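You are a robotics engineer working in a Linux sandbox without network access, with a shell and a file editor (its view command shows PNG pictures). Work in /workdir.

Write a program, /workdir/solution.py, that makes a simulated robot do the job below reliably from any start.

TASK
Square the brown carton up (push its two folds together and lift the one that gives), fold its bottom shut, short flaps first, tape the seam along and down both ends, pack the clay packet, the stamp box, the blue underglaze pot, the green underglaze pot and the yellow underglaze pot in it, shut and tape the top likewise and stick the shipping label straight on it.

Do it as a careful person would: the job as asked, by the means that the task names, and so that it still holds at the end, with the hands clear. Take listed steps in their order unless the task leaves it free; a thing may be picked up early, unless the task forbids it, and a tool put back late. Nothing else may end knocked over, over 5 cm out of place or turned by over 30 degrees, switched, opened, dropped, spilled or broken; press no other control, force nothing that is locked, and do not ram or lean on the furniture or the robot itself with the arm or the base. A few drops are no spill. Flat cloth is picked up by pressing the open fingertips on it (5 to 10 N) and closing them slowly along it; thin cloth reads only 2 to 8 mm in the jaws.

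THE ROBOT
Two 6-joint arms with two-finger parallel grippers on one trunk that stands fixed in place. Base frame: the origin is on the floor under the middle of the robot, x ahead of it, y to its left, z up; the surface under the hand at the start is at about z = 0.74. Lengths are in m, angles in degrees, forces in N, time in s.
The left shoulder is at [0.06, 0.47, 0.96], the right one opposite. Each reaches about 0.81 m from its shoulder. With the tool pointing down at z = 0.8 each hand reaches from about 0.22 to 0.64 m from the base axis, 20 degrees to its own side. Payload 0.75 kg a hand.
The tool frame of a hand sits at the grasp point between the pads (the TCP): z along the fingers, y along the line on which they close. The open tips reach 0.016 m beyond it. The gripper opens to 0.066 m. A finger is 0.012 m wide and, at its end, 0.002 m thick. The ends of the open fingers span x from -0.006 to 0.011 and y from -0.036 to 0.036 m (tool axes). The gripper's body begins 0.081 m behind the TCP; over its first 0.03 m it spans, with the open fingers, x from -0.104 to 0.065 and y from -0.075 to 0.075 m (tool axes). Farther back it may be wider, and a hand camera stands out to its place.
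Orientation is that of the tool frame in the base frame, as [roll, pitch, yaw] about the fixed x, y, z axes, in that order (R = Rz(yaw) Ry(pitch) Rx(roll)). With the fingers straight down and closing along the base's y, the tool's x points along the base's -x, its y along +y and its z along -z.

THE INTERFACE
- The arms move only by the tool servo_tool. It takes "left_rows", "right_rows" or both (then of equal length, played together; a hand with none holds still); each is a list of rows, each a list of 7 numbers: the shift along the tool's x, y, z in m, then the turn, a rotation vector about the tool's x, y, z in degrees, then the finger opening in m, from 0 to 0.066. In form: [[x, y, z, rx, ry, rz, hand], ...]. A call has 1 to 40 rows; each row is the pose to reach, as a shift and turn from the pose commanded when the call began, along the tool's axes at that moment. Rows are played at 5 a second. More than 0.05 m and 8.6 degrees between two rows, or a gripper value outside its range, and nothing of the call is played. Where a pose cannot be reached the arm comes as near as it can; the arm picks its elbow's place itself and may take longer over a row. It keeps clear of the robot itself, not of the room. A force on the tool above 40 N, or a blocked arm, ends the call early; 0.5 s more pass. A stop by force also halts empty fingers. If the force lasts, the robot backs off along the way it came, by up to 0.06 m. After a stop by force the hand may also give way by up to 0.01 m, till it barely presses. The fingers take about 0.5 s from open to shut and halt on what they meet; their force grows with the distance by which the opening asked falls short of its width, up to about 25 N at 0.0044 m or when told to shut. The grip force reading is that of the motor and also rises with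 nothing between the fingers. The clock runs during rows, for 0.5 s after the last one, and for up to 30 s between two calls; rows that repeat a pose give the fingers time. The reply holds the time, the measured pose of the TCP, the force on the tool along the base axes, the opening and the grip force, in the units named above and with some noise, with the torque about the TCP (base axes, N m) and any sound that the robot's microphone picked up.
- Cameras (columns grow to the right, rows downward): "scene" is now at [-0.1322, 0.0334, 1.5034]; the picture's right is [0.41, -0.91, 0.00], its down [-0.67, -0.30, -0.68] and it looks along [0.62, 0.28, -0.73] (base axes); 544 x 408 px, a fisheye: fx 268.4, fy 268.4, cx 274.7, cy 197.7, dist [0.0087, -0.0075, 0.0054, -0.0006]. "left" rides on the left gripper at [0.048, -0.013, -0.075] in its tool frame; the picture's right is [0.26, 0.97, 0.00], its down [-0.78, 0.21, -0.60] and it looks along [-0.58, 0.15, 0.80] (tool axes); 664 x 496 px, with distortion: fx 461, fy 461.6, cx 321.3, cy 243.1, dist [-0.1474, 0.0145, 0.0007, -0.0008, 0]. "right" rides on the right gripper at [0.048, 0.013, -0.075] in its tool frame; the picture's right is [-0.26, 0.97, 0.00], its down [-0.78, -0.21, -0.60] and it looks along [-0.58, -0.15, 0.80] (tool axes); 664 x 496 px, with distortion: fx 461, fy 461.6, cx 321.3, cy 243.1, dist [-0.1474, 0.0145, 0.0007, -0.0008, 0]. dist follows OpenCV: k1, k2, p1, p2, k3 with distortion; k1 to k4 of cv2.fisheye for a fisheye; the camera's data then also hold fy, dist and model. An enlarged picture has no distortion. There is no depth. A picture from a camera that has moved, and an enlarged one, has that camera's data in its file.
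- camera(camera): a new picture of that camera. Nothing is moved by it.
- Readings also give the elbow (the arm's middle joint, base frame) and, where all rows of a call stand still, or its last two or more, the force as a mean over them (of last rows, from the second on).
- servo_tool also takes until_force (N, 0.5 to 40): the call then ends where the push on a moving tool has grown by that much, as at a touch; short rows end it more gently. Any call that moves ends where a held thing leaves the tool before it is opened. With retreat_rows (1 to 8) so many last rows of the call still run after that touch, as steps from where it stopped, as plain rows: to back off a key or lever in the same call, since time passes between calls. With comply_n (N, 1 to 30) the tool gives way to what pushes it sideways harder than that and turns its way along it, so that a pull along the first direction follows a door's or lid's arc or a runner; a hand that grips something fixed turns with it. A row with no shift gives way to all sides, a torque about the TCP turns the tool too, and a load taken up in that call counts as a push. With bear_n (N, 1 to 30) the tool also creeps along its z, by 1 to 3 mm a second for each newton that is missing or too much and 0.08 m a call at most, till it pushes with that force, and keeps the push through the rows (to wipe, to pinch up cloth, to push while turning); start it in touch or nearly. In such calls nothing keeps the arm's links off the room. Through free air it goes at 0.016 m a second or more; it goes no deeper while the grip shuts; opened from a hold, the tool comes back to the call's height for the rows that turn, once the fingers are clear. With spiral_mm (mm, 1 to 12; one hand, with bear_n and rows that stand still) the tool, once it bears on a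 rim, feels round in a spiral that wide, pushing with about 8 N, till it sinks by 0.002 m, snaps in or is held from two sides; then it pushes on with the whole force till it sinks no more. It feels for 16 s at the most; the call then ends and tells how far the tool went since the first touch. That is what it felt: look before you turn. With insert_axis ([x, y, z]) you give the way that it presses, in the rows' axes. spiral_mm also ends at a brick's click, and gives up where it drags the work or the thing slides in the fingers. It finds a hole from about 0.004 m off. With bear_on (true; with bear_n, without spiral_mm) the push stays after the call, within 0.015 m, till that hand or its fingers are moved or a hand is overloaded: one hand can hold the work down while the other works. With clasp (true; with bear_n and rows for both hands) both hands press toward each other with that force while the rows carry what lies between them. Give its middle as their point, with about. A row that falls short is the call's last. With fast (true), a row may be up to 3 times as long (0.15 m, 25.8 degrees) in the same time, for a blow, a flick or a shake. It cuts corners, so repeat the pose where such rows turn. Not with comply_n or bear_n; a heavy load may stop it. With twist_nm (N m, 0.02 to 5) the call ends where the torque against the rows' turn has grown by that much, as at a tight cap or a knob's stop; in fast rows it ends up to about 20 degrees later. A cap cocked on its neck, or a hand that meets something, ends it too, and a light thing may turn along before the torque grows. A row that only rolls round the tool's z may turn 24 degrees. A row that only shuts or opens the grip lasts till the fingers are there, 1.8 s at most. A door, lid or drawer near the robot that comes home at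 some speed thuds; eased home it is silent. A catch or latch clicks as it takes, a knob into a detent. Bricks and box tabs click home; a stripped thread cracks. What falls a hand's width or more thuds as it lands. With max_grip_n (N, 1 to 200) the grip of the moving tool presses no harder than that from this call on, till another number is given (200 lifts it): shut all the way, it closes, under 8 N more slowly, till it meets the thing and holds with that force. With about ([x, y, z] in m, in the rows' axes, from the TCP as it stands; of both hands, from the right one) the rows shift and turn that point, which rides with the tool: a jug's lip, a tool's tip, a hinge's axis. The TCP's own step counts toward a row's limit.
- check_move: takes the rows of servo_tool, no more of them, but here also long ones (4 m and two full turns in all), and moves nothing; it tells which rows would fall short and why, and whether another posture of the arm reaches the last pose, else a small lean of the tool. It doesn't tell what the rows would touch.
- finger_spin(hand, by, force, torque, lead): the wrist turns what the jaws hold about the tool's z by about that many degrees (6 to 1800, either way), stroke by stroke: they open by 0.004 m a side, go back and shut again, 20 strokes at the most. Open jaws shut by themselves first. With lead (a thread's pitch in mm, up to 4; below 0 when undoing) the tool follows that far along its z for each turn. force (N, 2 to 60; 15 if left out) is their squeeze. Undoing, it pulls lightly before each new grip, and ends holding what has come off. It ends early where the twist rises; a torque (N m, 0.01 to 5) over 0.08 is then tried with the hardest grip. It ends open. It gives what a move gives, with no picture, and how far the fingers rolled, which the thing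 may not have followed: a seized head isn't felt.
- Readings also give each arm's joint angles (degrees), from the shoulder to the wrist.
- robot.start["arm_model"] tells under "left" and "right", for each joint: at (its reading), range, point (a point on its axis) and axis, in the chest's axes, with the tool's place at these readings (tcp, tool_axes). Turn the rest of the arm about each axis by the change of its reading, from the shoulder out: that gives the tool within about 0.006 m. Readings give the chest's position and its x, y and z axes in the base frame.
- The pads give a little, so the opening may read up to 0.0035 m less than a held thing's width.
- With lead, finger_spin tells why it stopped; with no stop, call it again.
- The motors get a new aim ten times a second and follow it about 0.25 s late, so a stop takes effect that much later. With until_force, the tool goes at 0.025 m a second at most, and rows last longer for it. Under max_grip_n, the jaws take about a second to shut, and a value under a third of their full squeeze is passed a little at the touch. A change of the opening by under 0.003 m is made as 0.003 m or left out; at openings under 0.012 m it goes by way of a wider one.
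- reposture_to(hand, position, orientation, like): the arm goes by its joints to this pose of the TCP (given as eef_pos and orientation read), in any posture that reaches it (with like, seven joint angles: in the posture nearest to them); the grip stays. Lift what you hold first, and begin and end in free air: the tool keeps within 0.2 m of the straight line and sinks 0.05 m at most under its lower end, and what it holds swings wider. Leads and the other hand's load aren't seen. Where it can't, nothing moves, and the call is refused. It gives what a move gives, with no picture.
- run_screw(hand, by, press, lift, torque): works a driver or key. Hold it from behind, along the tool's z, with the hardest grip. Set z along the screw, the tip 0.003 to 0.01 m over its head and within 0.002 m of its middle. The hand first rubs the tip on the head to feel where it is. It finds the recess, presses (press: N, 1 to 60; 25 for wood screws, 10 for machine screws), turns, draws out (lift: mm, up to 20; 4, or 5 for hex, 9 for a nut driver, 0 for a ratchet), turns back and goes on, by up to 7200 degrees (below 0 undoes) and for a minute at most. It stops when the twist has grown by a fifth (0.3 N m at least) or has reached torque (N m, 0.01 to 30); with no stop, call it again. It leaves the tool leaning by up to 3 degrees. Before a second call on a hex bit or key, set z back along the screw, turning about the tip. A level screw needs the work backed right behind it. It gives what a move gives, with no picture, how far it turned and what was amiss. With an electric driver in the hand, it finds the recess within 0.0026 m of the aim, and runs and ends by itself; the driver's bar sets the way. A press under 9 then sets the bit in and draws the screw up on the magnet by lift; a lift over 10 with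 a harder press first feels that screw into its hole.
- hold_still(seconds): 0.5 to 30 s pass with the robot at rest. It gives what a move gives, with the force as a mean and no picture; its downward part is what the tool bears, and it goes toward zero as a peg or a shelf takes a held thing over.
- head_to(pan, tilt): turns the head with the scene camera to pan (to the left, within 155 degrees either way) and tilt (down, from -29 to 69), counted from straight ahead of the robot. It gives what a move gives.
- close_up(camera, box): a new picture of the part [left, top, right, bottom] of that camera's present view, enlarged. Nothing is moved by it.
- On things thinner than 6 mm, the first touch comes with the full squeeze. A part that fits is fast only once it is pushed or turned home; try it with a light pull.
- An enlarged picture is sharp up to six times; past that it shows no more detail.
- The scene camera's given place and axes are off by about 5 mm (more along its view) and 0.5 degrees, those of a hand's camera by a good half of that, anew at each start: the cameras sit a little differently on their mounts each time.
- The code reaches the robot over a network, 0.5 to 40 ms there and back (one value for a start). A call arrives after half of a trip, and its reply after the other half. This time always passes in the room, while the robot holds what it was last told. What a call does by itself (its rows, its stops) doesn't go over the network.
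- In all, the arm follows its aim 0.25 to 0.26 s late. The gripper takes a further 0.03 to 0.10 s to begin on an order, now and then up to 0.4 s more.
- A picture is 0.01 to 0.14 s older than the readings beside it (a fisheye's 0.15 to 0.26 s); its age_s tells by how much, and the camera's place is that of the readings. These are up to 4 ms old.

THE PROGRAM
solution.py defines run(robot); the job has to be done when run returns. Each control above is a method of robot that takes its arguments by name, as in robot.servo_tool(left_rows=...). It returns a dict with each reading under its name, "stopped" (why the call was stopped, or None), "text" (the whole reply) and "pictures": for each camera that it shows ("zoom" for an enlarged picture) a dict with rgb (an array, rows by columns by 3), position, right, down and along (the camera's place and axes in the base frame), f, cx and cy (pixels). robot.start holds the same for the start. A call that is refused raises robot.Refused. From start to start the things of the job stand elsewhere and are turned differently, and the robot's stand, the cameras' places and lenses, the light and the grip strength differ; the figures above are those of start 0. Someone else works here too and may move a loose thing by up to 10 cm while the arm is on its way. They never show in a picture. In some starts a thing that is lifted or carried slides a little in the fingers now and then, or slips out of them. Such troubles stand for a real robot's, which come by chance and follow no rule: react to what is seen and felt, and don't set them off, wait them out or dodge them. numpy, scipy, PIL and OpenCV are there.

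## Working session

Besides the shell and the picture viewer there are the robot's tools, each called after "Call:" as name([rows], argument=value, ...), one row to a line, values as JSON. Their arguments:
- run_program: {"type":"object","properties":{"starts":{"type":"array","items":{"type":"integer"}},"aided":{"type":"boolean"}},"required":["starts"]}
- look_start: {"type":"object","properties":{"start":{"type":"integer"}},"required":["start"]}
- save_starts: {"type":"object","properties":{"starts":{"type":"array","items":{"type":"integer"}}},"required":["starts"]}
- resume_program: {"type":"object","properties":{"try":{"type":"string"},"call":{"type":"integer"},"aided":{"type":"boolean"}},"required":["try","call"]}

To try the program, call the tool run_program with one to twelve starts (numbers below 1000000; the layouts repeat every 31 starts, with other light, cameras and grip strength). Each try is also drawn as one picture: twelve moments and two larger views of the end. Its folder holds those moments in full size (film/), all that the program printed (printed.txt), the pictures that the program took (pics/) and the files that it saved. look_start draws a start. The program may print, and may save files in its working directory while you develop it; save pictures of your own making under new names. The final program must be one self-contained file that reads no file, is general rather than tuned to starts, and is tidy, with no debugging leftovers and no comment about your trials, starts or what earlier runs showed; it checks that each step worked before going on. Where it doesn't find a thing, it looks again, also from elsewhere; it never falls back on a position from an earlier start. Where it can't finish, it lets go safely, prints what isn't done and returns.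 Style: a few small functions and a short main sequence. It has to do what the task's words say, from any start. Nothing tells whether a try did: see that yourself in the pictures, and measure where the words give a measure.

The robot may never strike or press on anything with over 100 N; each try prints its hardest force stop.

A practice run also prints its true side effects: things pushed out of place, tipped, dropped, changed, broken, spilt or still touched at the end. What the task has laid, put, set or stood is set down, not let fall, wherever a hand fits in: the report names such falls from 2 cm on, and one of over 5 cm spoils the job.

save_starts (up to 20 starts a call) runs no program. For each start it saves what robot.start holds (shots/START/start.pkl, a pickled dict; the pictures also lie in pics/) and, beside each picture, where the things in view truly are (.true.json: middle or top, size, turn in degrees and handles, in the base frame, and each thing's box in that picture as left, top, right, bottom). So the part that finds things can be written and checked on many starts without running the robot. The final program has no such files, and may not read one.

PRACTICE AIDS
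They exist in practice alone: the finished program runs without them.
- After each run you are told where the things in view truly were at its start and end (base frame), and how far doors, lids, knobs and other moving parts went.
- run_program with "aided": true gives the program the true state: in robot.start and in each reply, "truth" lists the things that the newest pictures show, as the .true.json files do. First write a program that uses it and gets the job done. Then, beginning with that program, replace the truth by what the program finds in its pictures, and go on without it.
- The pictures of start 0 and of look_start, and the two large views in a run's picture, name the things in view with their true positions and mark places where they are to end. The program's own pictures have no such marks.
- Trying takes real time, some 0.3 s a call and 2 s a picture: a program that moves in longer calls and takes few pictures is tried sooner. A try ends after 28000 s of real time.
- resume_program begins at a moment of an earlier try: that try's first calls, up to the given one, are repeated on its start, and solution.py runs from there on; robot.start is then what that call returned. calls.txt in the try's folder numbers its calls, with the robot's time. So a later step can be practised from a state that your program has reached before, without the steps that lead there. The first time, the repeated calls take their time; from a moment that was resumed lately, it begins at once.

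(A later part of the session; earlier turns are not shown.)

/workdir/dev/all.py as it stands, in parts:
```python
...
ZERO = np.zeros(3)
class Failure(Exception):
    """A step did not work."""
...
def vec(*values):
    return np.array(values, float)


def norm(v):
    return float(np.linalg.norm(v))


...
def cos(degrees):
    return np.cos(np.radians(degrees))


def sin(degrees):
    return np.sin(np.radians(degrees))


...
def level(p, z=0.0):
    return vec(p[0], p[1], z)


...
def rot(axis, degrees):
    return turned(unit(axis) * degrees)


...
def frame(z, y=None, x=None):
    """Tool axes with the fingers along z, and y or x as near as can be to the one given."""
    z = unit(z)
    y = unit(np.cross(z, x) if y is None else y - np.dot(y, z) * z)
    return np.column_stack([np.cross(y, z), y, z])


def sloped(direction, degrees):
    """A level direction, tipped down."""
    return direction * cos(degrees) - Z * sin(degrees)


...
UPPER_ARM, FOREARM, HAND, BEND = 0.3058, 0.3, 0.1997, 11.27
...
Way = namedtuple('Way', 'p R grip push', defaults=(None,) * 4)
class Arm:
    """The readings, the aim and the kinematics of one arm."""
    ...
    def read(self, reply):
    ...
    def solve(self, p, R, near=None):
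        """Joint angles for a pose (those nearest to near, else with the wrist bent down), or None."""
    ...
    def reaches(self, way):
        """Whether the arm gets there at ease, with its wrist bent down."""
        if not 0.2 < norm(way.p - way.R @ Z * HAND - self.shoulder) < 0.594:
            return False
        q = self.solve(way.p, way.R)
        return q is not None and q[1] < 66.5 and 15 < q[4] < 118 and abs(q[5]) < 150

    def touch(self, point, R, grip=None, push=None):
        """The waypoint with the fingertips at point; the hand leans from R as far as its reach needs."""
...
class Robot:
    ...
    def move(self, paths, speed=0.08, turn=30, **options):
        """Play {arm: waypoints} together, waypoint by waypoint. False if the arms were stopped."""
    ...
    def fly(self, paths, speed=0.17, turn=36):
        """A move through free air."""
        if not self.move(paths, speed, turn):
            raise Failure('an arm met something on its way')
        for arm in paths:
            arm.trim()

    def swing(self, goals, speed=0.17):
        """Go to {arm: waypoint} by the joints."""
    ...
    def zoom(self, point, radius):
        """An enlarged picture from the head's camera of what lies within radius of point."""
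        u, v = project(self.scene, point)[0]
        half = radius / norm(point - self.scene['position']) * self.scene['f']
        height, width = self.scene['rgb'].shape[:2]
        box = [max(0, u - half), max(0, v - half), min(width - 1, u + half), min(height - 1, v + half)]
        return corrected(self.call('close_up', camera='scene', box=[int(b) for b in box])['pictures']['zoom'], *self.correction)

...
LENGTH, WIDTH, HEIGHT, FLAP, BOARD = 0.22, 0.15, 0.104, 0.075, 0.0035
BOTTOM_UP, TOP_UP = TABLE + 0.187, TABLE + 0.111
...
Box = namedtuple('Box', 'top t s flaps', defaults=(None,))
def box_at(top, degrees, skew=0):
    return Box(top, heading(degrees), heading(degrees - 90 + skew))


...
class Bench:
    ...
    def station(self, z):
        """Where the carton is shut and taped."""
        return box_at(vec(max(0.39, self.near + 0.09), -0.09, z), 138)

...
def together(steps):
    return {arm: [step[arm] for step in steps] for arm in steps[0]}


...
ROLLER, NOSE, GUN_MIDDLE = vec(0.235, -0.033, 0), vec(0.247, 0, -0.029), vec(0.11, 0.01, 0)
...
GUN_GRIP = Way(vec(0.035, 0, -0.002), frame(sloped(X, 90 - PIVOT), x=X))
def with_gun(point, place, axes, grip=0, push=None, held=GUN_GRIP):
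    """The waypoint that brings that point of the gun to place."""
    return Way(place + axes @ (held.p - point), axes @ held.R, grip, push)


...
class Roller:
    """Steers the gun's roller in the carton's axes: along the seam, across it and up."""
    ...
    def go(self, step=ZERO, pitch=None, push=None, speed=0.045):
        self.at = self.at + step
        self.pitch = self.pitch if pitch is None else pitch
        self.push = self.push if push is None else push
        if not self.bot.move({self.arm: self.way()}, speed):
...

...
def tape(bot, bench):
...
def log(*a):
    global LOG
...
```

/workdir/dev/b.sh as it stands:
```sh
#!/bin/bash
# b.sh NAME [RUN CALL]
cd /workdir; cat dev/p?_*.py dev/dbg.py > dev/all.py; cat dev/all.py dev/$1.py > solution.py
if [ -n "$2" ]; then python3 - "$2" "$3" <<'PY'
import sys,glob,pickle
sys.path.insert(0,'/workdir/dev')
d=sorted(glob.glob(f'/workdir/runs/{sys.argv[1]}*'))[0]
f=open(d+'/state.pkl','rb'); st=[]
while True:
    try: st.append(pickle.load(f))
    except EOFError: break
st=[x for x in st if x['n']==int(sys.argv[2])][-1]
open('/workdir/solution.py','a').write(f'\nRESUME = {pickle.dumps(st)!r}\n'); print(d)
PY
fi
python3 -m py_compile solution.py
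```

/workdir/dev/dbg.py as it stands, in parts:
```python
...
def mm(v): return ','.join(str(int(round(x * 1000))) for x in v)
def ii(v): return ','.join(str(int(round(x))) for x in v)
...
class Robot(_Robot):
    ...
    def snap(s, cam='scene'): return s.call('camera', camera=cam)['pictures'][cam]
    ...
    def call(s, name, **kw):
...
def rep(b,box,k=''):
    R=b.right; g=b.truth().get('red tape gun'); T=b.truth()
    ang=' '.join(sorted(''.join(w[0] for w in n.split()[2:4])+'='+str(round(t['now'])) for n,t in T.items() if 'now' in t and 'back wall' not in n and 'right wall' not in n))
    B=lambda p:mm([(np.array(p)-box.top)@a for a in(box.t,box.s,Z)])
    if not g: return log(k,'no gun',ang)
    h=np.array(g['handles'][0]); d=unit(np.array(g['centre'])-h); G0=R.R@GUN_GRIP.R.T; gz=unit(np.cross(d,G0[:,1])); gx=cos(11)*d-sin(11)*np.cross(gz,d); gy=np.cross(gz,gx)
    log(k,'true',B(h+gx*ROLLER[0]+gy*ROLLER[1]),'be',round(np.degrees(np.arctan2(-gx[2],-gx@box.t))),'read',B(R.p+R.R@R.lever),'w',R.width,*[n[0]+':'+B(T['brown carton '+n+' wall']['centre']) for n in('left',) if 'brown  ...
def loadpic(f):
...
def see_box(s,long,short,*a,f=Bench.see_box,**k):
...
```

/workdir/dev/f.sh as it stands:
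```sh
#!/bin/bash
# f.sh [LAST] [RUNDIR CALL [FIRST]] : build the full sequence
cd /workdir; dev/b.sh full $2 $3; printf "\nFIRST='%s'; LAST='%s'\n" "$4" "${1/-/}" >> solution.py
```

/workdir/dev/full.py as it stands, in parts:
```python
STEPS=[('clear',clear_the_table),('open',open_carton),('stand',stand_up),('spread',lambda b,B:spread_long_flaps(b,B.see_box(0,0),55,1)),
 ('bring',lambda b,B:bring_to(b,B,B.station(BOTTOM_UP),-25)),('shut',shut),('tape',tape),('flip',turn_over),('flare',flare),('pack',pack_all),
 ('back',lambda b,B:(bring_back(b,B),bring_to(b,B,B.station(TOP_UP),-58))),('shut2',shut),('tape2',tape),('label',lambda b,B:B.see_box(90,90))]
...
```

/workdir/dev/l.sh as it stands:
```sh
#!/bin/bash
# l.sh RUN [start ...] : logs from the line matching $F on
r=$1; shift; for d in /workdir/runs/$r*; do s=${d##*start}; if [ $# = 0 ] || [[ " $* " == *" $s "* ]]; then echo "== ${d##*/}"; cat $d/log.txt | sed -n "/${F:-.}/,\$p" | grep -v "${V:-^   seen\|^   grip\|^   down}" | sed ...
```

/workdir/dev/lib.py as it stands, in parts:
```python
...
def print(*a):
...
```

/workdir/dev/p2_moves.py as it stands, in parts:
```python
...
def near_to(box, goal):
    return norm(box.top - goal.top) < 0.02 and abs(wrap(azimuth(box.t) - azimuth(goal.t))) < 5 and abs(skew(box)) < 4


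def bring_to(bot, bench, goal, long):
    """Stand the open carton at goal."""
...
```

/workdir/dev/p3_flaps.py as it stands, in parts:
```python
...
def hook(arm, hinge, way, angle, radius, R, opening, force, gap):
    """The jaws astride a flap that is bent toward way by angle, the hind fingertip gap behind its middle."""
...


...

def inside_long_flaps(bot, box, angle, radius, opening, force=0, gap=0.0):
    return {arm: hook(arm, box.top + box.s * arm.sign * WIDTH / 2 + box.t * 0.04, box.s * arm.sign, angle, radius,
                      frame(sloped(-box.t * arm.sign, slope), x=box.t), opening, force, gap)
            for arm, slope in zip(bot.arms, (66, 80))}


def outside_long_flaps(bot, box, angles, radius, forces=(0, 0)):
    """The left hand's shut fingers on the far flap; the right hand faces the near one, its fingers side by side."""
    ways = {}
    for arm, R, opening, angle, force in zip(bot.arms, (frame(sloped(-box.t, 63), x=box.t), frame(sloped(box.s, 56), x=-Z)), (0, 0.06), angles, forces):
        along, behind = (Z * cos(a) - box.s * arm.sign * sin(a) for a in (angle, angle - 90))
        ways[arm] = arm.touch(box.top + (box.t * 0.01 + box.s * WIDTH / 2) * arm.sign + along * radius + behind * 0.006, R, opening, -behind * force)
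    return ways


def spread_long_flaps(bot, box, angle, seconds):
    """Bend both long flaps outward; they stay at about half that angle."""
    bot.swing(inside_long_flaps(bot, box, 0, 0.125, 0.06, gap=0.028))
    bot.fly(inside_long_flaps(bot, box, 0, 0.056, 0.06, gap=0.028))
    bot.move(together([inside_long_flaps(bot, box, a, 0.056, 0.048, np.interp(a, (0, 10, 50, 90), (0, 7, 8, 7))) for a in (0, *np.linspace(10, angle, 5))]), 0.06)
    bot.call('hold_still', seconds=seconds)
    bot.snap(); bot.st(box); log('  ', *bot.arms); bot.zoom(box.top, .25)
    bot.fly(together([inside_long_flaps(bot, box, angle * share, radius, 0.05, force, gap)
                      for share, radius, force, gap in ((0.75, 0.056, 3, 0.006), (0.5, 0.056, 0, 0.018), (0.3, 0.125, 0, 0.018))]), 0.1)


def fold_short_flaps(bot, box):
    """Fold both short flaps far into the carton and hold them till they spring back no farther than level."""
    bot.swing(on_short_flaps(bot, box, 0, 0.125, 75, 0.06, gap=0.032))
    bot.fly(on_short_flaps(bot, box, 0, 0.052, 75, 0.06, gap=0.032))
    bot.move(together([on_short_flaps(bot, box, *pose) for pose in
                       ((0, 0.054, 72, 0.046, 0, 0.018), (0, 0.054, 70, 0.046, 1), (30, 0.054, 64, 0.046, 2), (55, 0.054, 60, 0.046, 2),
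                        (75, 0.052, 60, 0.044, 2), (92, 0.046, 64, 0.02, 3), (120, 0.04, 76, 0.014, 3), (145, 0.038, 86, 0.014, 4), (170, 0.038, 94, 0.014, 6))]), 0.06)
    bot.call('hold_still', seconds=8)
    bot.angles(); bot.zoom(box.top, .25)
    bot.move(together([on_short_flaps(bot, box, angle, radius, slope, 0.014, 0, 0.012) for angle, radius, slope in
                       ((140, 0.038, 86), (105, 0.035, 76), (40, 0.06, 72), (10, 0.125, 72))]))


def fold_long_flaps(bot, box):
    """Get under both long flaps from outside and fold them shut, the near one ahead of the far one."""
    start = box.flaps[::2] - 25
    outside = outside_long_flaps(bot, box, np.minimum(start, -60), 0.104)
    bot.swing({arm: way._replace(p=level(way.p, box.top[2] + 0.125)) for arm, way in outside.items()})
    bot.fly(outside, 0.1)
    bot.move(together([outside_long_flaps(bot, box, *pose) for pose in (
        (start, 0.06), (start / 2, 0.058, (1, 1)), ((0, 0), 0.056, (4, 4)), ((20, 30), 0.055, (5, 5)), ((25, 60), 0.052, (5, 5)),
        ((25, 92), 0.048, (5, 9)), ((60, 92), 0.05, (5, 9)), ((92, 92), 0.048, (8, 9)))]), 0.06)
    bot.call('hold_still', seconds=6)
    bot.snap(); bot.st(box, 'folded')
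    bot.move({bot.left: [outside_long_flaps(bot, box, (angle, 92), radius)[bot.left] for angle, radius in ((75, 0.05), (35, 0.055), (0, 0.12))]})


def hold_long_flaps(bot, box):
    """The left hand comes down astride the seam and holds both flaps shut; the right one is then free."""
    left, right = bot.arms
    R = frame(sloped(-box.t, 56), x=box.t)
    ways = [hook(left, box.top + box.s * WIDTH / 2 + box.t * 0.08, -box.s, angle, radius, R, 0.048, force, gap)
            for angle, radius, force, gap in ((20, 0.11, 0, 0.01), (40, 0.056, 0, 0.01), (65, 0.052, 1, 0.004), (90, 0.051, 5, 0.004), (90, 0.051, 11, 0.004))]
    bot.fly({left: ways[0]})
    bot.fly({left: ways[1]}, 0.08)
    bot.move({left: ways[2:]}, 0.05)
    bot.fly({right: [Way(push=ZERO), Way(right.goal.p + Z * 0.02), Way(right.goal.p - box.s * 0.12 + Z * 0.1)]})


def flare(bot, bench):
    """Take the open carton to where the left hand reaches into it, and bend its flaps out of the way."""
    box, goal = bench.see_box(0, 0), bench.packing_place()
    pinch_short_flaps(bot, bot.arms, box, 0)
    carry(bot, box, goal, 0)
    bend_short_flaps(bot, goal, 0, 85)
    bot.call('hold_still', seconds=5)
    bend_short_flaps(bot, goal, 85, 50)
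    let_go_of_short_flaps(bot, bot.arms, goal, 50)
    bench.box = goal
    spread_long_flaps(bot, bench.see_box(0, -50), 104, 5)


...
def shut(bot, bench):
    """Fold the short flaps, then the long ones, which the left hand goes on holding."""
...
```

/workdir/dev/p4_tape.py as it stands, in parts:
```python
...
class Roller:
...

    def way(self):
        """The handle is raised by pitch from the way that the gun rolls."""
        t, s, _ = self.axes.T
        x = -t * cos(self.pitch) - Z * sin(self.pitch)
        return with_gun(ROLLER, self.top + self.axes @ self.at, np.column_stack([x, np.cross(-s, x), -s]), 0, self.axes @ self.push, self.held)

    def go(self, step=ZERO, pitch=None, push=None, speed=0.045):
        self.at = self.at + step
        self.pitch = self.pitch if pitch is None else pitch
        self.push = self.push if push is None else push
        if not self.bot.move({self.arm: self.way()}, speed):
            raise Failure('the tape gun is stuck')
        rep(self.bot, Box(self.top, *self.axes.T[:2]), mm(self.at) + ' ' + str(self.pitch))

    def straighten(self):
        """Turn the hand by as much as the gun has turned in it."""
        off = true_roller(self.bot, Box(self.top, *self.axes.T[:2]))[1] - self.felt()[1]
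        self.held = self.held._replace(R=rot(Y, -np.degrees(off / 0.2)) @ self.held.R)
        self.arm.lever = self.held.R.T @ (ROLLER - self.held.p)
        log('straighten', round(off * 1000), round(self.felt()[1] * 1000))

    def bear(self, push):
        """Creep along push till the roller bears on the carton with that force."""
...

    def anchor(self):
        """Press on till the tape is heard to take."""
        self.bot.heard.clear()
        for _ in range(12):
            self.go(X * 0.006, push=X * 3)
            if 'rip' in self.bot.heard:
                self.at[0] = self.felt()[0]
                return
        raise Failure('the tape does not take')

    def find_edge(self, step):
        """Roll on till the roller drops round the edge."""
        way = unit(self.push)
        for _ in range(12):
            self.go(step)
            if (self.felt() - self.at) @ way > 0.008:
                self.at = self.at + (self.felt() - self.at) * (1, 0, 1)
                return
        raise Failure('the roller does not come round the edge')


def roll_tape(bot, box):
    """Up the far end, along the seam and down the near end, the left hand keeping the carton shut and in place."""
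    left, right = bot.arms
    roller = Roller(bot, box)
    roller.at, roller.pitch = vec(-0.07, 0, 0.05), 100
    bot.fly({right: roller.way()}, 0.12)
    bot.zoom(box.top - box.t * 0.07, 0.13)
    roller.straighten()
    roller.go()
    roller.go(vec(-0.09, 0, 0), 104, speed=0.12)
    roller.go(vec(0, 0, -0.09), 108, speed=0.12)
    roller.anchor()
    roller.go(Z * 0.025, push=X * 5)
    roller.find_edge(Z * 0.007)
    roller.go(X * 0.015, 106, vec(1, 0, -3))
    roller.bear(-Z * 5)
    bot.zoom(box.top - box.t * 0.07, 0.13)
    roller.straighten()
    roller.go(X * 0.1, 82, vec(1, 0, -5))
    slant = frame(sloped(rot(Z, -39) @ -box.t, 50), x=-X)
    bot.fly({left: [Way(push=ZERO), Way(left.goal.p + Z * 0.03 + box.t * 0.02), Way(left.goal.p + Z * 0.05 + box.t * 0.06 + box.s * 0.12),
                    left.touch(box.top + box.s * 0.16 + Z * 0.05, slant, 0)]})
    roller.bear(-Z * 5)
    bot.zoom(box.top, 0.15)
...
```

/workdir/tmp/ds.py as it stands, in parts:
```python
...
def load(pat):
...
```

Call:
resume_program(try="081_start7", call=176, aided=true)

```text
start 7: the program ran to its end; ended at 368 s after 5 calls; force stops 0; side effects: carton back bottom is still touched; carton front bottom is still touched; tape gun is still touched; picture: runs/082_start7/film.png
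truly, at the start (base frame, m): brown carton middle [0.389, -0.075, 0.742], turned -76.0 degrees; clay packet middle [0.453, 0.282, 0.759], turned 64.0 degrees; brown carton inside top [0.341, -0.086, 0.818], turned -76.0 degrees; stamp box middle [0.468, 0.152, 0.756], turned 127.0 degrees; blue underglaze pot middle [0.366, 0.25, 0.763], turned 90.0 degrees; green underglaze pot middle [0.338, 0.158, 0.763], turned 139.0 degrees; yellow underglaze pot middle [0.325, 0.318, 0.763], turned -26.0 degrees; shipping label middle [0.59, 0.271, 0.815], turned -68.0 degrees; brown carton left bottom flap middle [0.294, -0.061, 0.748], turned to 0.0 degrees (shut 90.0, open 0.0); brown carton left wall middle [0.381, -0.04, 0.748], turned to 2.0 degrees (shut 90.0, open 0.0); brown carton front bottom flap middle [0.298, -0.097, 0.742], turned to 0.0 degrees (shut 90.0, open 0.0); brown carton left top flap middle [0.468, -0.019, 0.748], turned to 0.0 degrees (shut 90.0, open 0.0); brown carton back wall middle [0.424, -0.22, 0.751], turned to 178.0 degrees (shut 90.0, open 0.0); brown carton back bottom flap middle [0.333, -0.242, 0.751], turned to 0.0 degrees (shut 90.0, open 0.0); brown carton front top flap middle [0.48, -0.053, 0.742], turned to 0.0 degrees (shut 90.0, open 0.0); brown carton back top flap middle [0.515, -0.198, 0.751], turned to 0.0 degrees (shut 90.0, open 0.0)
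truly, at the end (base frame, m): brown carton middle [0.36, -0.071, 0.871], turned -52.0 degrees; clay packet middle [0.272, 0.449, 0.759], turned 88.0 degrees; brown carton inside top [0.421, -0.023, 0.921], turned -52.0 degrees; stamp box middle [0.375, 0.449, 0.756], turned 88.0 degrees; blue underglaze pot middle [0.332, 0.538, 0.763], turned 90.0 degrees; green underglaze pot middle [0.394, 0.539, 0.763], turned 139.0 degrees; yellow underglaze pot middle [0.273, 0.539, 0.763], turned -26.0 degrees; shipping label middle [0.59, 0.271, 0.815], turned -68.0 degrees; brown carton left wall middle [0.354, 0.063, 0.871], turned to 88.5 degrees (shut 90.0, open 0.0); red tape gun middle [0.552, -0.198, 0.99], turned 125.0 degrees; brown carton back bottom flap middle [0.454, -0.003, 0.927], turned to 89.8 degrees (shut 90.0, open 0.0); brown carton front bottom flap middle [0.391, -0.047, 0.926], turned to 90.9 degrees (shut 90.0, open 0.0); brown carton back wall middle [0.484, 0.021, 0.871], turned to 91.5 degrees (shut 90.0, open 0.0); brown carton right bottom flap middle [0.468, -0.083, 0.919], turned to 96.7 degrees (shut 90.0, open 0.0); brown carton left top flap middle [0.354, 0.063, 0.781], turned to -0.0 degrees (shut 90.0, open 0.0); brown carton front top flap middle [0.361, -0.07, 0.778], turned to 1.3 degrees (shut 90.0, open 0.0)
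truly, parts that move: brown carton left bottom flap turns from 90 (shut) to 0 (open) degrees: 0 at the start, -1 to 161.8 on the way, 105.2 at the end; brown carton left wall turns from 90 (shut) to 0 (open) degrees: 2 at the start, 2 to 91.3 on the way, 88.5 at the end; brown carton front bottom flap turns from 90 (shut) to 0 (open) degrees: 0 at the start, -49.9 to 90.9 on the way, 90.9 at the end; brown carton left top flap turns from 90 (shut) to 0 (open) degrees: 0 at the start, 0 to 0 on the way, -0 at the end; brown carton back wall turns from 90 (shut) to 0 (open) degrees: 178 at the start, 88.7 to 178 on the way, 91.5 at the end; brown carton back bottom flap turns from 90 (shut) to 0 (open) degrees: 0 at the start, -4.8 to 90.6 on the way, 89.8 at the end; brown carton front top flap turns from 90 (shut) to 0 (open) degrees: 0 at the start, -1.4 to 1.3 on the way, 1.3 at the end; brown carton back top flap turns from 90 (shut) to 0 (open) degrees: 0 at the start, 0 to 2.2 on the way, 1.2 at the end
```

```bash
cd /workdir; dev/l.sh 082; ls runs/082_start7/pics | tail -8;  python3 dev/m.py 082 3 600 202 215-400 zoom right
```

```text
== 082_start7
{'left_width': 0.0478, 'left_finger_force': 0.0, 'right_width': 0.022, 'right_finger_force': 29.0}
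   G {'centre': [0.552, -0.198, 0.99], 'yaw': 125.0, 'tilt': 90, 'foot_top_z': [0.825, 1.155], 'handles': [[0.559, -0.208, 1.084]]}
R p560,-197,1064 e5,-2,-6 r0,1,-1 f11,0,-3 w22 | [[-0.7563 -0.5303  0.3832]
 [-0.2693  0.7861  0.5563]
 [-0.5962  0.3176 -0.7373]] None
217_scene.json
217_scene.png
218_zoom.json
218_zoom.png
219_zoom.json
219_zoom.png
220_right.json
220_right.png
/workdir/runs/082_start7 3
```

View /workdir/tmp/m.png

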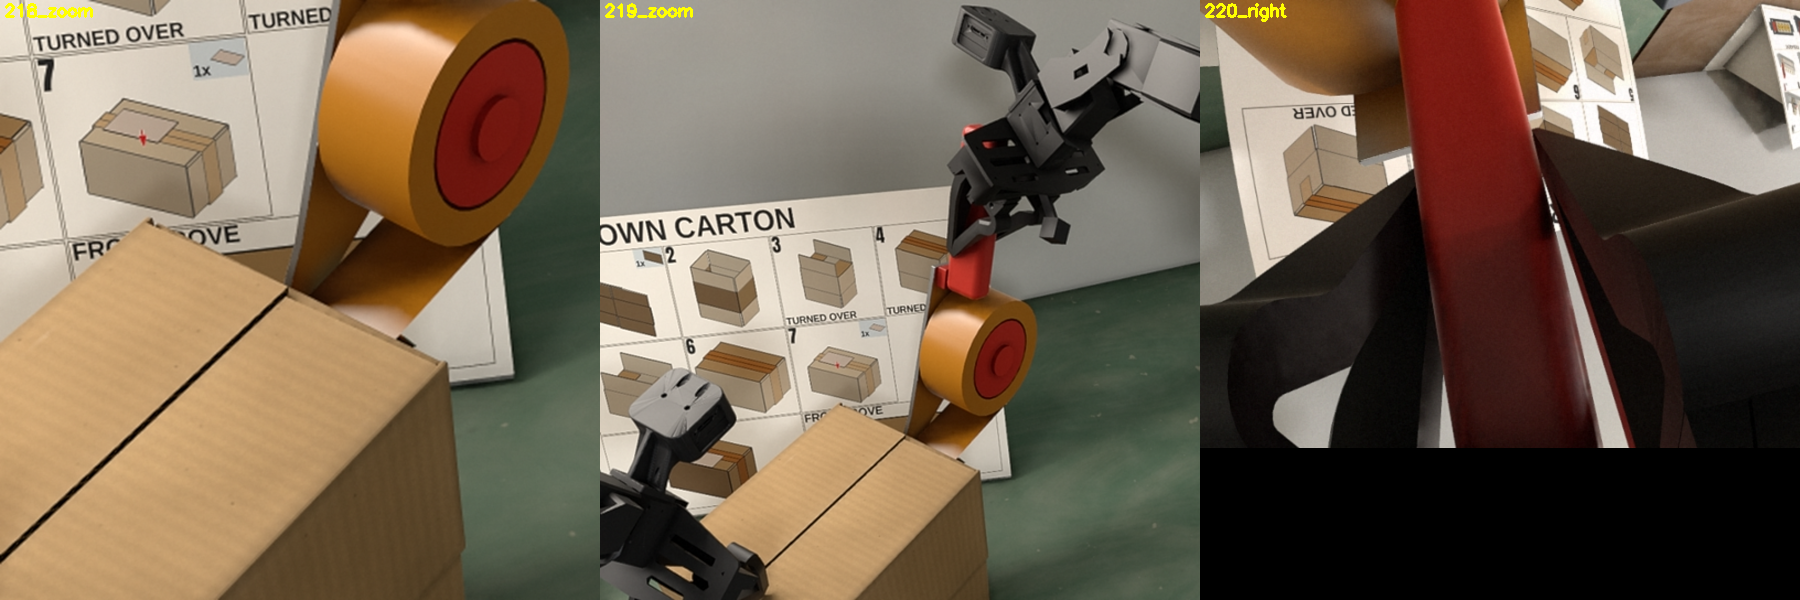

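```bash
cd /workdir; cat > tmp/gs2.py <<'E'
import sys; sys.path.insert(0,'/workdir/dev')
from all import *
import pickle
st=pickle.load(open('/workdir/shots/0/start.pkl','rb'))
R=Arm('right',st)
def pose(box,t,z,be,piv,gx=.035):
    held=Way(vec(gx,0,-.002),frame(sloped(X,90-piv),x=X))
    x=-box.t*cos(be)-Z*sin(be); s=box.s
    return with_gun(ROLLER,box.top+box.t*t+Z*z,np.column_stack([x,np.cross(-s,x),-s]),0,None,held)
for piv in (36,48):
  for top in ((.39,-.09,.931),(.43,-.09,.854)):
    for az in (128,138,148):
        box=box_at(vec(*top),az); out=[]; q=None
        for t,z,be in ((-.13,-.045,165),(-.13,-.045,150),(-.13,-.045,135),(-.13,-.045,110),(-.11,.012,120),(-.11,.012,90),(0,.012,80),(.1,.012,45),(.126,0,25),(.126,-.045,25),(.126,-.045,55)):
            w=pose(box,t,z,be,piv); q2=R.solve(w.p,w.R,q); q=q if q2 is None else q2
            out.append('--%d'%round(1000*norm(w.p-w.R@Z*HAND-R.shoulder)) if q2 is None else '%d/%d/%d'%(q[3],q[4],q[5]))
        print(piv,top[0],az,' '.join(out))
E
python3 tmp/gs2.py
```

```text
36 0.39 128 88/77/-51 82/69/-54 75/60/-55 56/41/-50 58/51/-41 10/36/-13 -32/43/28 -64/79/30 --613 --605 -61/71/43
36 0.39 138 83/83/-37 76/76/-43 69/68/-48 56/51/-53 57/61/-42 26/41/-33 -16/37/8 -65/68/35 -76/80/29 -78/79/36 -63/60/46
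36 0.39 148 --623 --606 65/79/-38 54/61/-53 56/72/-40 35/49/-46 3/35/-16 -67/59/36 -80/72/38 -82/71/45 -65/50/46
36 0.43 128 89/77/-51 83/68/-57 78/58/-62 68/37/-65 66/47/-54 22/24/-26 -37/29/34 -67/70/41 -75/84/22 -76/83/28 -65/61/53
36 0.43 138 --604 76/77/-42 70/67/-52 62/47/-63 62/58/-51 37/32/-47 -15/22/6 -71/59/46 -80/74/40 -82/73/45 -71/51/57
36 0.43 148 --671 --643 --609 58/58/-60 58/69/-46 44/42/-58 14/22/-29 -77/49/50 -87/67/51 -89/67/57 -78/41/61
48 0.39 128 78/86/-42 70/79/-43 61/70/-43 40/54/-35 46/65/-30 6/54/-8 -22/60/19 --609 --654 --645 -51/86/31
48 0.39 138 --596 67/89/-31 58/81/-37 41/64/-39 47/76/-31 15/58/-23 -13/55/5 -57/83/25 -71/95/16 -71/92/24 -51/74/34
48 0.39 148 --664 --645 --620 42/75/-40 47/91/-26 22/64/-34 -2/53/-10 -57/72/27 -72/84/29 -73/82/36 -52/63/34
48 0.43 128 --571 71/78/-45 63/68/-48 46/48/-44 50/59/-39 10/42/-15 -23/46/20 -57/85/28 --640 --637 -52/74/40
48 0.43 138 --643 --615 59/80/-38 45/58/-46 48/71/-38 20/47/-30 -12/41/3 -59/72/34 -71/87/28 -72/85/34 -55/62/42
48 0.43 148 --709 --681 --646 43/71/-45 --606 26/55/-42 1/40/-16 -62/61/37 -75/77/40 -77/75/46 -58/52/43
```

```bash
cd /workdir; cat > dev/e21.py <<'E'
def main(b):
    b.quiet=True; B=b.bench; box=B.box._replace(top=B.box.top+Z*BOARD); R=b.right
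    r=Roller(b,box); r.held=r.held._replace(R=rot(Y,-14)@r.held.R); r.at,r.pitch=vec(-.16,0,-.04),108
    ax=r.axes.copy()
    for be,tw in ((108,0),(108,6),(108,-6),(125,0),(140,0)):
        log('--',be,tw); r.axes=ax
        r.at=vec(-.15,0,-.045); r.go(pitch=be,push=ZERO)
        r.held=GUN_GRIP._replace(R=rot(X,tw)@rot(Y,-14)@GUN_GRIP.R,p=rot(X,tw)@(GUN_GRIP.p-ROLLER)+ROLLER)
        r.at=vec(-.125,0,-.045); r.go(push=X*4); r.go(push=X*7); log('  ',R.force,b.last.get('right_finger_force'))
        r.go(Z*.015)
        if 'rip' in b.heard: break
E
dev/b.sh e21 081_start7 170
```

```text
/workdir/runs/081_start7
```

Call:
resume_program(try="081_start7", call=170, aided=true)

```text
start 7: the program ran to its end; ended at 366 s after 4 calls; force stops 0; side effects: carton back bottom is still touched; carton front bottom is still touched; tape gun is still touched; picture: runs/083_start7/film.png
truly, at the start (base frame, m): brown carton middle [0.389, -0.075, 0.742], turned -76.0 degrees; clay packet middle [0.453, 0.282, 0.759], turned 64.0 degrees; brown carton inside top [0.341, -0.086, 0.818], turned -76.0 degrees; stamp box middle [0.468, 0.152, 0.756], turned 127.0 degrees; blue underglaze pot middle [0.366, 0.25, 0.763], turned 90.0 degrees; green underglaze pot middle [0.338, 0.158, 0.763], turned 139.0 degrees; yellow underglaze pot middle [0.325, 0.318, 0.763], turned -26.0 degrees; shipping label middle [0.59, 0.271, 0.815], turned -68.0 degrees; brown carton left bottom flap middle [0.294, -0.061, 0.748], turned to 0.0 degrees (shut 90.0, open 0.0); brown carton left wall middle [0.381, -0.04, 0.748], turned to 2.0 degrees (shut 90.0, open 0.0); brown carton front bottom flap middle [0.298, -0.097, 0.742], turned to 0.0 degrees (shut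 90.0, open 0.0); brown carton left top flap middle [0.468, -0.019, 0.748], turned to 0.0 degrees (shut 90.0, open 0.0); brown carton back wall middle [0.424, -0.22, 0.751], turned to 178.0 degrees (shut 90.0, open 0.0); brown carton back bottom flap middle [0.333, -0.242, 0.751], turned to 0.0 degrees (shut 90.0, open 0.0); brown carton front top flap middle [0.48, -0.053, 0.742], turned to 0.0 degrees (shut 90.0, open 0.0); brown carton back top flap middle [0.515, -0.198, 0.751], turned to 0.0 degrees (shut 90.0, open 0.0)
truly, at the end (base frame, m): brown carton middle [0.36, -0.071, 0.871], turned -52.0 degrees; clay packet middle [0.272, 0.449, 0.759], turned 88.0 degrees; brown carton inside top [0.421, -0.023, 0.921], turned -52.0 degrees; stamp box middle [0.375, 0.449, 0.756], turned 88.0 degrees; blue underglaze pot middle [0.332, 0.538, 0.763], turned 90.0 degrees; green underglaze pot middle [0.394, 0.539, 0.763], turned 139.0 degrees; yellow underglaze pot middle [0.273, 0.539, 0.763], turned -26.0 degrees; shipping label middle [0.59, 0.271, 0.815], turned -68.0 degrees; brown carton left wall middle [0.354, 0.063, 0.871], turned to 88.5 degrees (shut 90.0, open 0.0); red tape gun middle [0.548, -0.193, 0.998], turned 122.0 degrees; brown carton back bottom flap middle [0.454, -0.003, 0.927], turned to 89.8 degrees (shut 90.0, open 0.0); brown carton front bottom flap middle [0.391, -0.047, 0.926], turned to 90.9 degrees (shut 90.0, open 0.0); brown carton left top flap middle [0.354, 0.063, 0.781], turned to -0.0 degrees (shut 90.0, open 0.0); brown carton front top flap middle [0.361, -0.07, 0.778], turned to 1.3 degrees (shut 90.0, open 0.0); leaflet middle [0.719, -0.04, 0.873], turned -100.0 degrees; label feeder middle [0.614, 0.281, 0.777], turned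 -68.0 degrees
truly, parts that move: brown carton left bottom flap turns from 90 (shut) to 0 (open) degrees: 0 at the start, -1 to 161.8 on the way, 105.2 at the end; brown carton left wall turns from 90 (shut) to 0 (open) degrees: 2 at the start, 2 to 91.3 on the way, 88.5 at the end; brown carton front bottom flap turns from 90 (shut) to 0 (open) degrees: 0 at the start, -49.9 to 90.9 on the way, 90.9 at the end; brown carton left top flap turns from 90 (shut) to 0 (open) degrees: 0 at the start, 0 to 0 on the way, -0 at the end; brown carton back wall turns from 90 (shut) to 0 (open) degrees: 178 at the start, 88.7 to 178 on the way, 91.5 at the end; brown carton back bottom flap turns from 90 (shut) to 0 (open) degrees: 0 at the start, -4.8 to 90.6 on the way, 89.8 at the end; brown carton front top flap turns from 90 (shut) to 0 (open) degrees: 0 at the start, -1.4 to 1.3 on the way, 1.3 at the end; brown carton back top flap turns from 90 (shut) to 0 (open) degrees: 0 at the start, 0 to 2.2 on the way, 1.2 at the end
```

```bash
cd /workdir; dev/l.sh 083
```

```text
== 083_start7
-- 108 0
-150,0,-45 108 true -142,6,-60 be 110 read -151,10,-51 w 0.0217 l:111,-5,-60 lb=105 rb=97
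-125,0,-45 108 true -127,8,-66 be 107 read -125,10,-50 w 0.022 l:110,-5,-60 lb=105 rb=97
-125,0,-45 108 true -126,12,-72 be 105 read -114,8,-50 w 0.023 l:110,-5,-60 lb=105 rb=97
   [ 5.5 -2.7 -5.3] 29.0
   ! 174 go heard: rip
-125,0,-30 108 true -126,9,-58 be 104 read -113,7,-35 w 0.023 l:110,-5,-60 lb=105 rb=97
```

```bash
cd /workdir
python3 - <<'E'
p='dev/p3_flaps.py'; s=open(p).read()
a=s.index('def inside_long_flaps'); b=s.index('def outside_long_flaps')
s=s[:a]+'''def astride_long_flaps(bot, box, angle, radius, roll, opening, gap=0.0, force=0):
    return {arm: hook(arm, box.top + box.s * arm.sign * WIDTH / 2 + box.t * 0.05, box.s * arm.sign, angle, radius,
                      rot(np.cross(Z, box.s), roll * arm.sign) @ frame(sloped(-box.t * arm.sign, slope), x=box.t), opening, force, gap)
            for arm, slope in zip(bot.arms, (66, 80))}


'''+s[b:]
a=s.index('def spread_long_flaps'); b=s.index('def fold_short_flaps')
s=s[:a]+'''def spread_long_flaps(bot, box, wide):
    """Pinch both long flaps and bend them outward; to spread them wide, press them on with the inner fingers."""
    ways = partial(astride_long_flaps, bot, box)
    bot.swing(ways(0, 0.125, 0, 0.06, 0.03))
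    bot.fly(ways(0, 0.042, 0, 0.06, 0.03), 0.1)
    bot.move(together([ways(0, 0.042, 0, opening, opening / 2) for opening in (0.04, 0.025, 0.012, 0, 0, 0)]
                      + [ways(angle, 0.042, angle, 0) for angle in (12, 24, 36, 36, 36)]), 0.06)
    bot.snap(); bot.st(box); log('  ', *bot.arms); bot.zoom(box.top, .25)
    if wide:
        bot.move(together([ways(*pose) for pose in ((36, 0.045, 30, 0.02, 0, 2), (40, 0.052, 15, 0.048, 0, 5), (60, 0.055, 0, 0.048, 0, 5),
                                                    (82, 0.055, 0, 0.048, 0, 6), (106, 0.052, 0, 0.048, 0, 6))]), 0.06)
        bot.call('hold_still', seconds=5)
        bot.snap(); bot.st(box); log('  ', *bot.arms); bot.zoom(box.top, .25)
        back = ((80, 0.055, 0, 0.05, 0.006, 3), (52, 0.056, 0, 0.05, 0.018), (30, 0.125, 0, 0.05, 0.018))
    else:
        back = ((18, 0.042, 18, 0), (16, 0.042, 16, 0.03, 0.015), (16, 0.042, 16, 0.06, 0.03), (12, 0.125, 12, 0.06, 0.03))
    bot.fly(together([ways(*pose) for pose in back]), 0.1)


'''+s[b:]
s=s.replace("spread_long_flaps(bot, bench.see_box(0, -50), 104, 5)","spread_long_flaps(bot, bench.see_box(0, -50), wide=True)")
open(p,'w').write(s)

p='dev/p4_tape.py'; s=open(p).read()
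a=s.index('    def way(self):'); b=s.index('    def straighten')
s=s[:a]+'''    def way(self):
        """The handle is raised by pitch from the way that the gun rolls, or as near to that as the arm reaches."""
        t, s, _ = self.axes.T
        for pitch in np.linspace(self.pitch, 80, 30):
            x = -t * cos(pitch) - Z * sin(pitch)
            way = with_gun(ROLLER, self.top + self.axes @ self.at, np.column_stack([x, np.cross(-s, x), -s]), 0, self.axes @ self.push, self.held)
            if norm(way.p - way.R @ Z * HAND - self.arm.shoulder) < 0.597:
                break
        return way

    def go(self, step=ZERO, pitch=None, push=None, speed=0.045):
        self.at = self.at + step
        self.pitch = self.pitch if pitch is None else pitch
        self.push = self.push if push is None else push
        if not self.bot.move({self.arm: self.way()}, speed):
            raise Failure('the tape gun is stuck')
        rep(self.bot, Box(self.top, *self.axes.T[:2]), mm(self.at) + ' ' + str(self.pitch) + ' ' + ii(self.push))

'''+s[b:]
a=s.index('    def anchor'); b=s.index('    def find_edge')
s=s[:a]+'''    def anchor(self):
        """Press on the far wall and roll up it till the tape is heard to come off the roll."""
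        for force in (6, 8, 10):
            self.go(vec(-0.15, 0, -0.042) - self.at, 125, ZERO, 0.1)
            self.go(X * 0.024, push=X * force)
            self.bot.heard.clear()
            self.go(Z * 0.024)
            if 'rip' in self.bot.heard:
                return
        raise Failure('the tape does not take')

'''+s[b:]
a=s.index('    roller.go(vec(-0.09, 0, 0), 104'); b=s.index('    roller.bear(-Z * 5)')
s=s[:a]+'''    roller.go(vec(-0.085, 0, 0), 115, speed=0.12)
    roller.anchor()
    roller.go(Z * 0.015, 118)
    roller.go(push=X * 3.5)
    roller.find_edge(Z * 0.006)
    roller.go(X * 0.004, 110, vec(1, 0, -4))
'''+s[b:]
open(p,'w').write(s)
p='dev/full.py'; s=open(p).read()
a=s.index("('spread'"); b=s.index("('shut',shut)")
s=s[:a]+"('bring',lambda b,B:bring_to(b,B,B.station(BOTTOM_UP),0)),\n ('spread',lambda b,B:(spread_long_flaps(b,B.box,False),bring_to(b,B,B.station(BOTTOM_UP),-15))),"+s[b:]
open(p,'w').write(s)
p='dev/dbg.py'; s=open(p).read()
s=s.replace("'read',B(R.p+R.R@R.lever),'w',R.width,*[n[0]+':'+B(T['brown carton '+n+' wall']['centre']) for n in('left',) if 'brown carton '+n+' wall' in T],*[x for x in ang.split() if not 86<int(x[3:])<96])",
 "'read',B(R.p+R.R@R.lever),'w',round(R.width*1e4),*[n[0]+':'+B(T['brown carton '+n+' wall']['centre']) for n in('left',) if 'brown carton '+n+' wall' in T],*[x for x in ang.split() if 5<int(x[3:])<87])")
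open(p,'w').write(s)
E
sed -i 's/ < 5 and abs(skew(box)) < 4/ < 4 and abs(skew(box)) < 4/' dev/p2_moves.py
dev/f.sh flip 078_start7 124 spread
```

```text
/workdir/runs/078_start7
```

Call:
resume_program(try="078_start7", call=124, aided=true)

```text
start 7: the program ran to its end; ended at 377 s after 55 calls; force stops 0; side effects: carton back bottom is still touched; tape gun is still touched; picture: runs/084_start7/film.png
truly, at the start (base frame, m): brown carton middle [0.389, -0.075, 0.742], turned -76.0 degrees; clay packet middle [0.453, 0.282, 0.759], turned 64.0 degrees; brown carton inside top [0.341, -0.086, 0.818], turned -76.0 degrees; stamp box middle [0.468, 0.152, 0.756], turned 127.0 degrees; blue underglaze pot middle [0.366, 0.25, 0.763], turned 90.0 degrees; green underglaze pot middle [0.338, 0.158, 0.763], turned 139.0 degrees; yellow underglaze pot middle [0.325, 0.318, 0.763], turned -26.0 degrees; shipping label middle [0.59, 0.271, 0.815], turned -68.0 degrees; brown carton left bottom flap middle [0.294, -0.061, 0.748], turned to 0.0 degrees (shut 90.0, open 0.0); brown carton left wall middle [0.381, -0.04, 0.748], turned to 2.0 degrees (shut 90.0, open 0.0); brown carton front bottom flap middle [0.298, -0.097, 0.742], turned to 0.0 degrees (shut 90.0, open 0.0); brown carton left top flap middle [0.468, -0.019, 0.748], turned to 0.0 degrees (shut 90.0, open 0.0); brown carton back wall middle [0.424, -0.22, 0.751], turned to 178.0 degrees (shut 90.0, open 0.0); brown carton back bottom flap middle [0.333, -0.242, 0.751], turned to 0.0 degrees (shut 90.0, open 0.0); brown carton front top flap middle [0.48, -0.053, 0.742], turned to 0.0 degrees (shut 90.0, open 0.0); brown carton back top flap middle [0.515, -0.198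, 0.751], turned to 0.0 degrees (shut 90.0, open 0.0)
truly, at the end (base frame, m): brown carton middle [0.367, -0.106, 0.871], turned -47.0 degrees; clay packet middle [0.272, 0.449, 0.759], turned 88.0 degrees; brown carton inside top [0.423, -0.053, 0.921], turned -47.0 degrees; stamp box middle [0.375, 0.449, 0.756], turned 88.0 degrees; blue underglaze pot middle [0.332, 0.538, 0.763], turned 90.0 degrees; green underglaze pot middle [0.394, 0.539, 0.763], turned 139.0 degrees; yellow underglaze pot middle [0.273, 0.539, 0.763], turned -26.0 degrees; shipping label middle [0.59, 0.271, 0.815], turned -68.0 degrees; brown carton left bottom flap middle [0.374, -0.002, 0.921], turned to 93.5 degrees (shut 90.0, open 0.0); brown carton left wall middle [0.35, 0.027, 0.871], turned to 87.6 degrees (shut 90.0, open 0.0); brown carton back bottom flap middle [0.456, -0.032, 0.927], turned to 90.5 degrees (shut 90.0, open 0.0); red tape gun middle [0.59, -0.231, 0.977], turned 127.0 degrees; brown carton front bottom flap middle [0.368, -0.105, 0.965], turned to 1.4 degrees (shut 90.0, open 0.0); brown carton back wall middle [0.484, -0.006, 0.871], turned to 92.4 degrees (shut 90.0, open 0.0); brown carton right bottom flap middle [0.477, -0.109, 0.919], turned to 96.2 degrees (shut 90.0, open 0.0); brown carton left top flap middle [0.35, 0.027, 0.781], turned to -0.0 degrees (shut 90.0, open 0.0)
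truly, parts that move: brown carton left bottom flap turns from 90 (shut) to 0 (open) degrees: 0 at the start, -1 to 155.3 on the way, 93.5 at the end; brown carton left wall turns from 90 (shut) to 0 (open) degrees: 2 at the start, 2 to 92.2 on the way, 87.6 at the end; brown carton front bottom flap turns from 90 (shut) to 0 (open) degrees: 0 at the start, -33.5 to 1.4 on the way, 1.4 at the end; brown carton left top flap turns from 90 (shut) to 0 (open) degrees: 0 at the start, 0 to 0 on the way, -0 at the end; brown carton back wall turns from 90 (shut) to 0 (open) degrees: 178 at the start, 87.8 to 178 on the way, 92.4 at the end; brown carton back bottom flap turns from 90 (shut) to 0 (open) degrees: 0 at the start, -29.7 to 90.5 on the way, 90.5 at the end; brown carton front top flap turns from 90 (shut) to 0 (open) degrees: 0 at the start, 0 to 2 on the way, 1.9 at the end; brown carton back top flap turns from 90 (shut) to 0 (open) degrees: 0 at the start, -1.1 to 1.3 on the way, -1.1 at the end
```

```bash
cd /workdir; V='^   seen\|^   score' dev/l.sh 084;  ls runs/084_start7/pics | grep zoom.png | tr '\n' ' '
```

```text
== 084_start7
## spread 124
 l:110,2,-56 L49,97,36 e-1,-2,2 R47,-97,39 e4,-1,5 bb=-30 fb=-34 ft=1 lb=-1 lw=92 rb=1
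   L p427,25,975 e-1,-2,2 r-1,-1,-1 f0,-2,3 w3 | R p286,-134,979 e4,-1,5 r1,-1,0 f5,5,2 w2 |
132 box 395,-90,927 134 skew 1 err 1,0 -1,-1 -13,0,-15,-1 fb=-15
## shut 132
   T bb=-11 bw=92 lb=155 lw=88 rb=160 rw=88 ('338,-142,871', -45.0, 90) ('393,-88,921', -45.0, None)
140 box 392,-91,927 135 skew -2 err -1,0 0,-1 -14,99,-13,94 fb=-15 rb=96
folded l:112,52,-56 r:-111,52,-56 L9,25,7 e-1,0,3 R-10,-36,-14 e-6,-7,-18 bb=29 fb=1 lb=94 lw=87 rb=96
147 box 428,-52,927 133 skew -4 err -1,1 0,-1 29,97,87,93 bb=29 lb=94 rb=96
## tape 151
   gun 398,-441,769 1 0,0,0 -11
   gun grip R p433,-446,765 e0,1,-2 r0,0,1 f2,0,6 w25 |
165 box 427,-54,927 133 skew -4 err 1,2 0,-2 91,92,88,93 bb=90 lb=94 rb=96
straighten 49 51
-70,0,50 100 0,0,0 true -67,4,38 be 101 read -69,8,50 w 217 l:111,-9,-60
-155,0,50 115 0,0,0 true -155,7,38 be 112 read -159,14,49 w 217 l:111,-10,-60
-150,0,-42 125 0,0,0 true -143,13,-47 be 126 read -153,16,-42 w 217 l:111,-10,-60
-126,0,-42 125 6,0,0 true -125,11,-67 be 122 read -123,16,-50 w 227 l:111,-9,-60
-126,0,-18 125 6,0,0 true -126,10,-46 be 121 read -119,13,-24 w 230 l:111,-9,-60
-150,0,-42 125 0,0,0 true -148,19,-55 be 124 read -153,15,-43 w 220 l:111,-10,-60
-126,0,-42 125 8,0,0 true -127,22,-70 be 122 read -121,17,-48 w 230 l:111,-9,-60
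-126,0,-18 125 8,0,0 true -127,18,-48 be 121 read -119,15,-23 w 232 l:111,-9,-60
-150,0,-42 125 0,0,0 true -149,26,-58 be 123 read -152,16,-44 w 220 l:111,-9,-60
-126,0,-42 125 10,0,0 true -125,26,-73 be 121 read -117,17,-47 w 240 l:111,-9,-60
-126,0,-18 125 10,0,0 true -125,22,-49 be 121 read -115,15,-21 w 240 l:111,-9,-60
FAILURE the tape does not take [('main', 1645), ('tape', 1322), ('roll_tape', 1280), ('anchor', 1257)]
156_zoom.png 161_zoom.png 164_zoom.png 170_zoom.png 174_zoom.png 182_zoom.png 187_zoom.png 191_zoom.png 201_zoom.png 203_zoom.png 
```

```bash
cd /workdir; python3 dev/m.py 084 3 560 182 201 203 zoom; cp tmp/m.png tmp/m1.png
python3 - <<'E'
p='dev/p3_flaps.py'; s=open(p).read()
a=s.index('def outside_long_flaps'); b=s.index('def spread_long_flaps')
s=s[:a]+'''def outside_long_flap(arm, box, angle, radius, force=0):
    """The left hand's shut fingers on the far flap; the right hand faces the near one, its fingers side by side."""
    along, behind = (Z * cos(a) - box.s * arm.sign * sin(a) for a in (angle, angle - 90))
    if arm.sign > 0:
        R, opening = rot(np.cross(Z, box.s), np.interp(angle, (-10, 40), (25, 0))) @ frame(sloped(-box.t, 63), x=box.t), 0
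    else:
        R, opening = frame(sloped(box.s, 56), x=-Z), 0.06
    return arm.touch(box.top + (box.t * 0.01 + box.s * WIDTH / 2) * arm.sign + along * radius + behind * 0.006, R, opening, -behind * force)


'''+s[b:]
a=s.index('def fold_long_flaps'); b=s.index('def hold_long_flaps')
s=s[:a]+'''def fold_long_flaps(bot, box):
    """Get under both long flaps from outside. The left hand backs the carton at the far flap's hinge while the near flap is shut."""
    left, right = bot.arms
    far, near = (partial(outside_long_flap, arm, box) for arm in bot.arms)
    start = box.flaps[::2].min() - 25
    outside = {left: far(min(start, -60), 0.104), right: near(min(start, -60), 0.104)}
    bot.swing({arm: way._replace(p=level(way.p, box.top[2] + 0.125)) for arm, way in outside.items()})
    bot.fly(outside, 0.1)
    for L,R in [(far(start, 0.06),near(start, 0.06)),(far(-15, 0.056, 1),near(-15, 0.056, 1)),(far(-15, 0.026, 1),near(-15, 0.056, 1)),
                (far(-10, 0.026, 6),near(10, 0.056, 6)),(far(-10, 0.026, 5),near(35, 0.055, 5)),(far(-10, 0.026, 3),near(62, 0.052, 5)),(far(-10, 0.026, 0),near(92, 0.046, 11)),
                (far(-15, 0.054),Way()),(far(10, 0.054, 6),Way()),(far(40, 0.052, 5),Way()),(far(65, 0.05, 5),Way()),(far(92, 0.048, 8),Way())]:
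        bot.move({left:L,right:R},0.06); bot.snap(); bot.st(box)
    bot.call('hold_still', seconds=6)
    bot.move({left: [far(75, 0.05), far(35, 0.055), far(0, 0.12)]})


'''+s[b:]
open(p,'w').write(s)
E
dev/f.sh shut 084_start7 140 shut; cat > dev/e20.py <<'E'
def main(b):
    b.quiet=True; B=b.bench
    fold_long_flaps(b, B.see_box((-14,-14), 92))
    hold_long_flaps(b, B.see_box((55, 90), 90, free=()))
    b.snap(); b.st(B.box,'held'); log('## tape',b.n)
    tape(b,B)
E
dev/b.sh e20 084_start7 140
```

```text
/workdir/runs/084_start7 3
/workdir/runs/084_start7
/workdir/runs/084_start7
```

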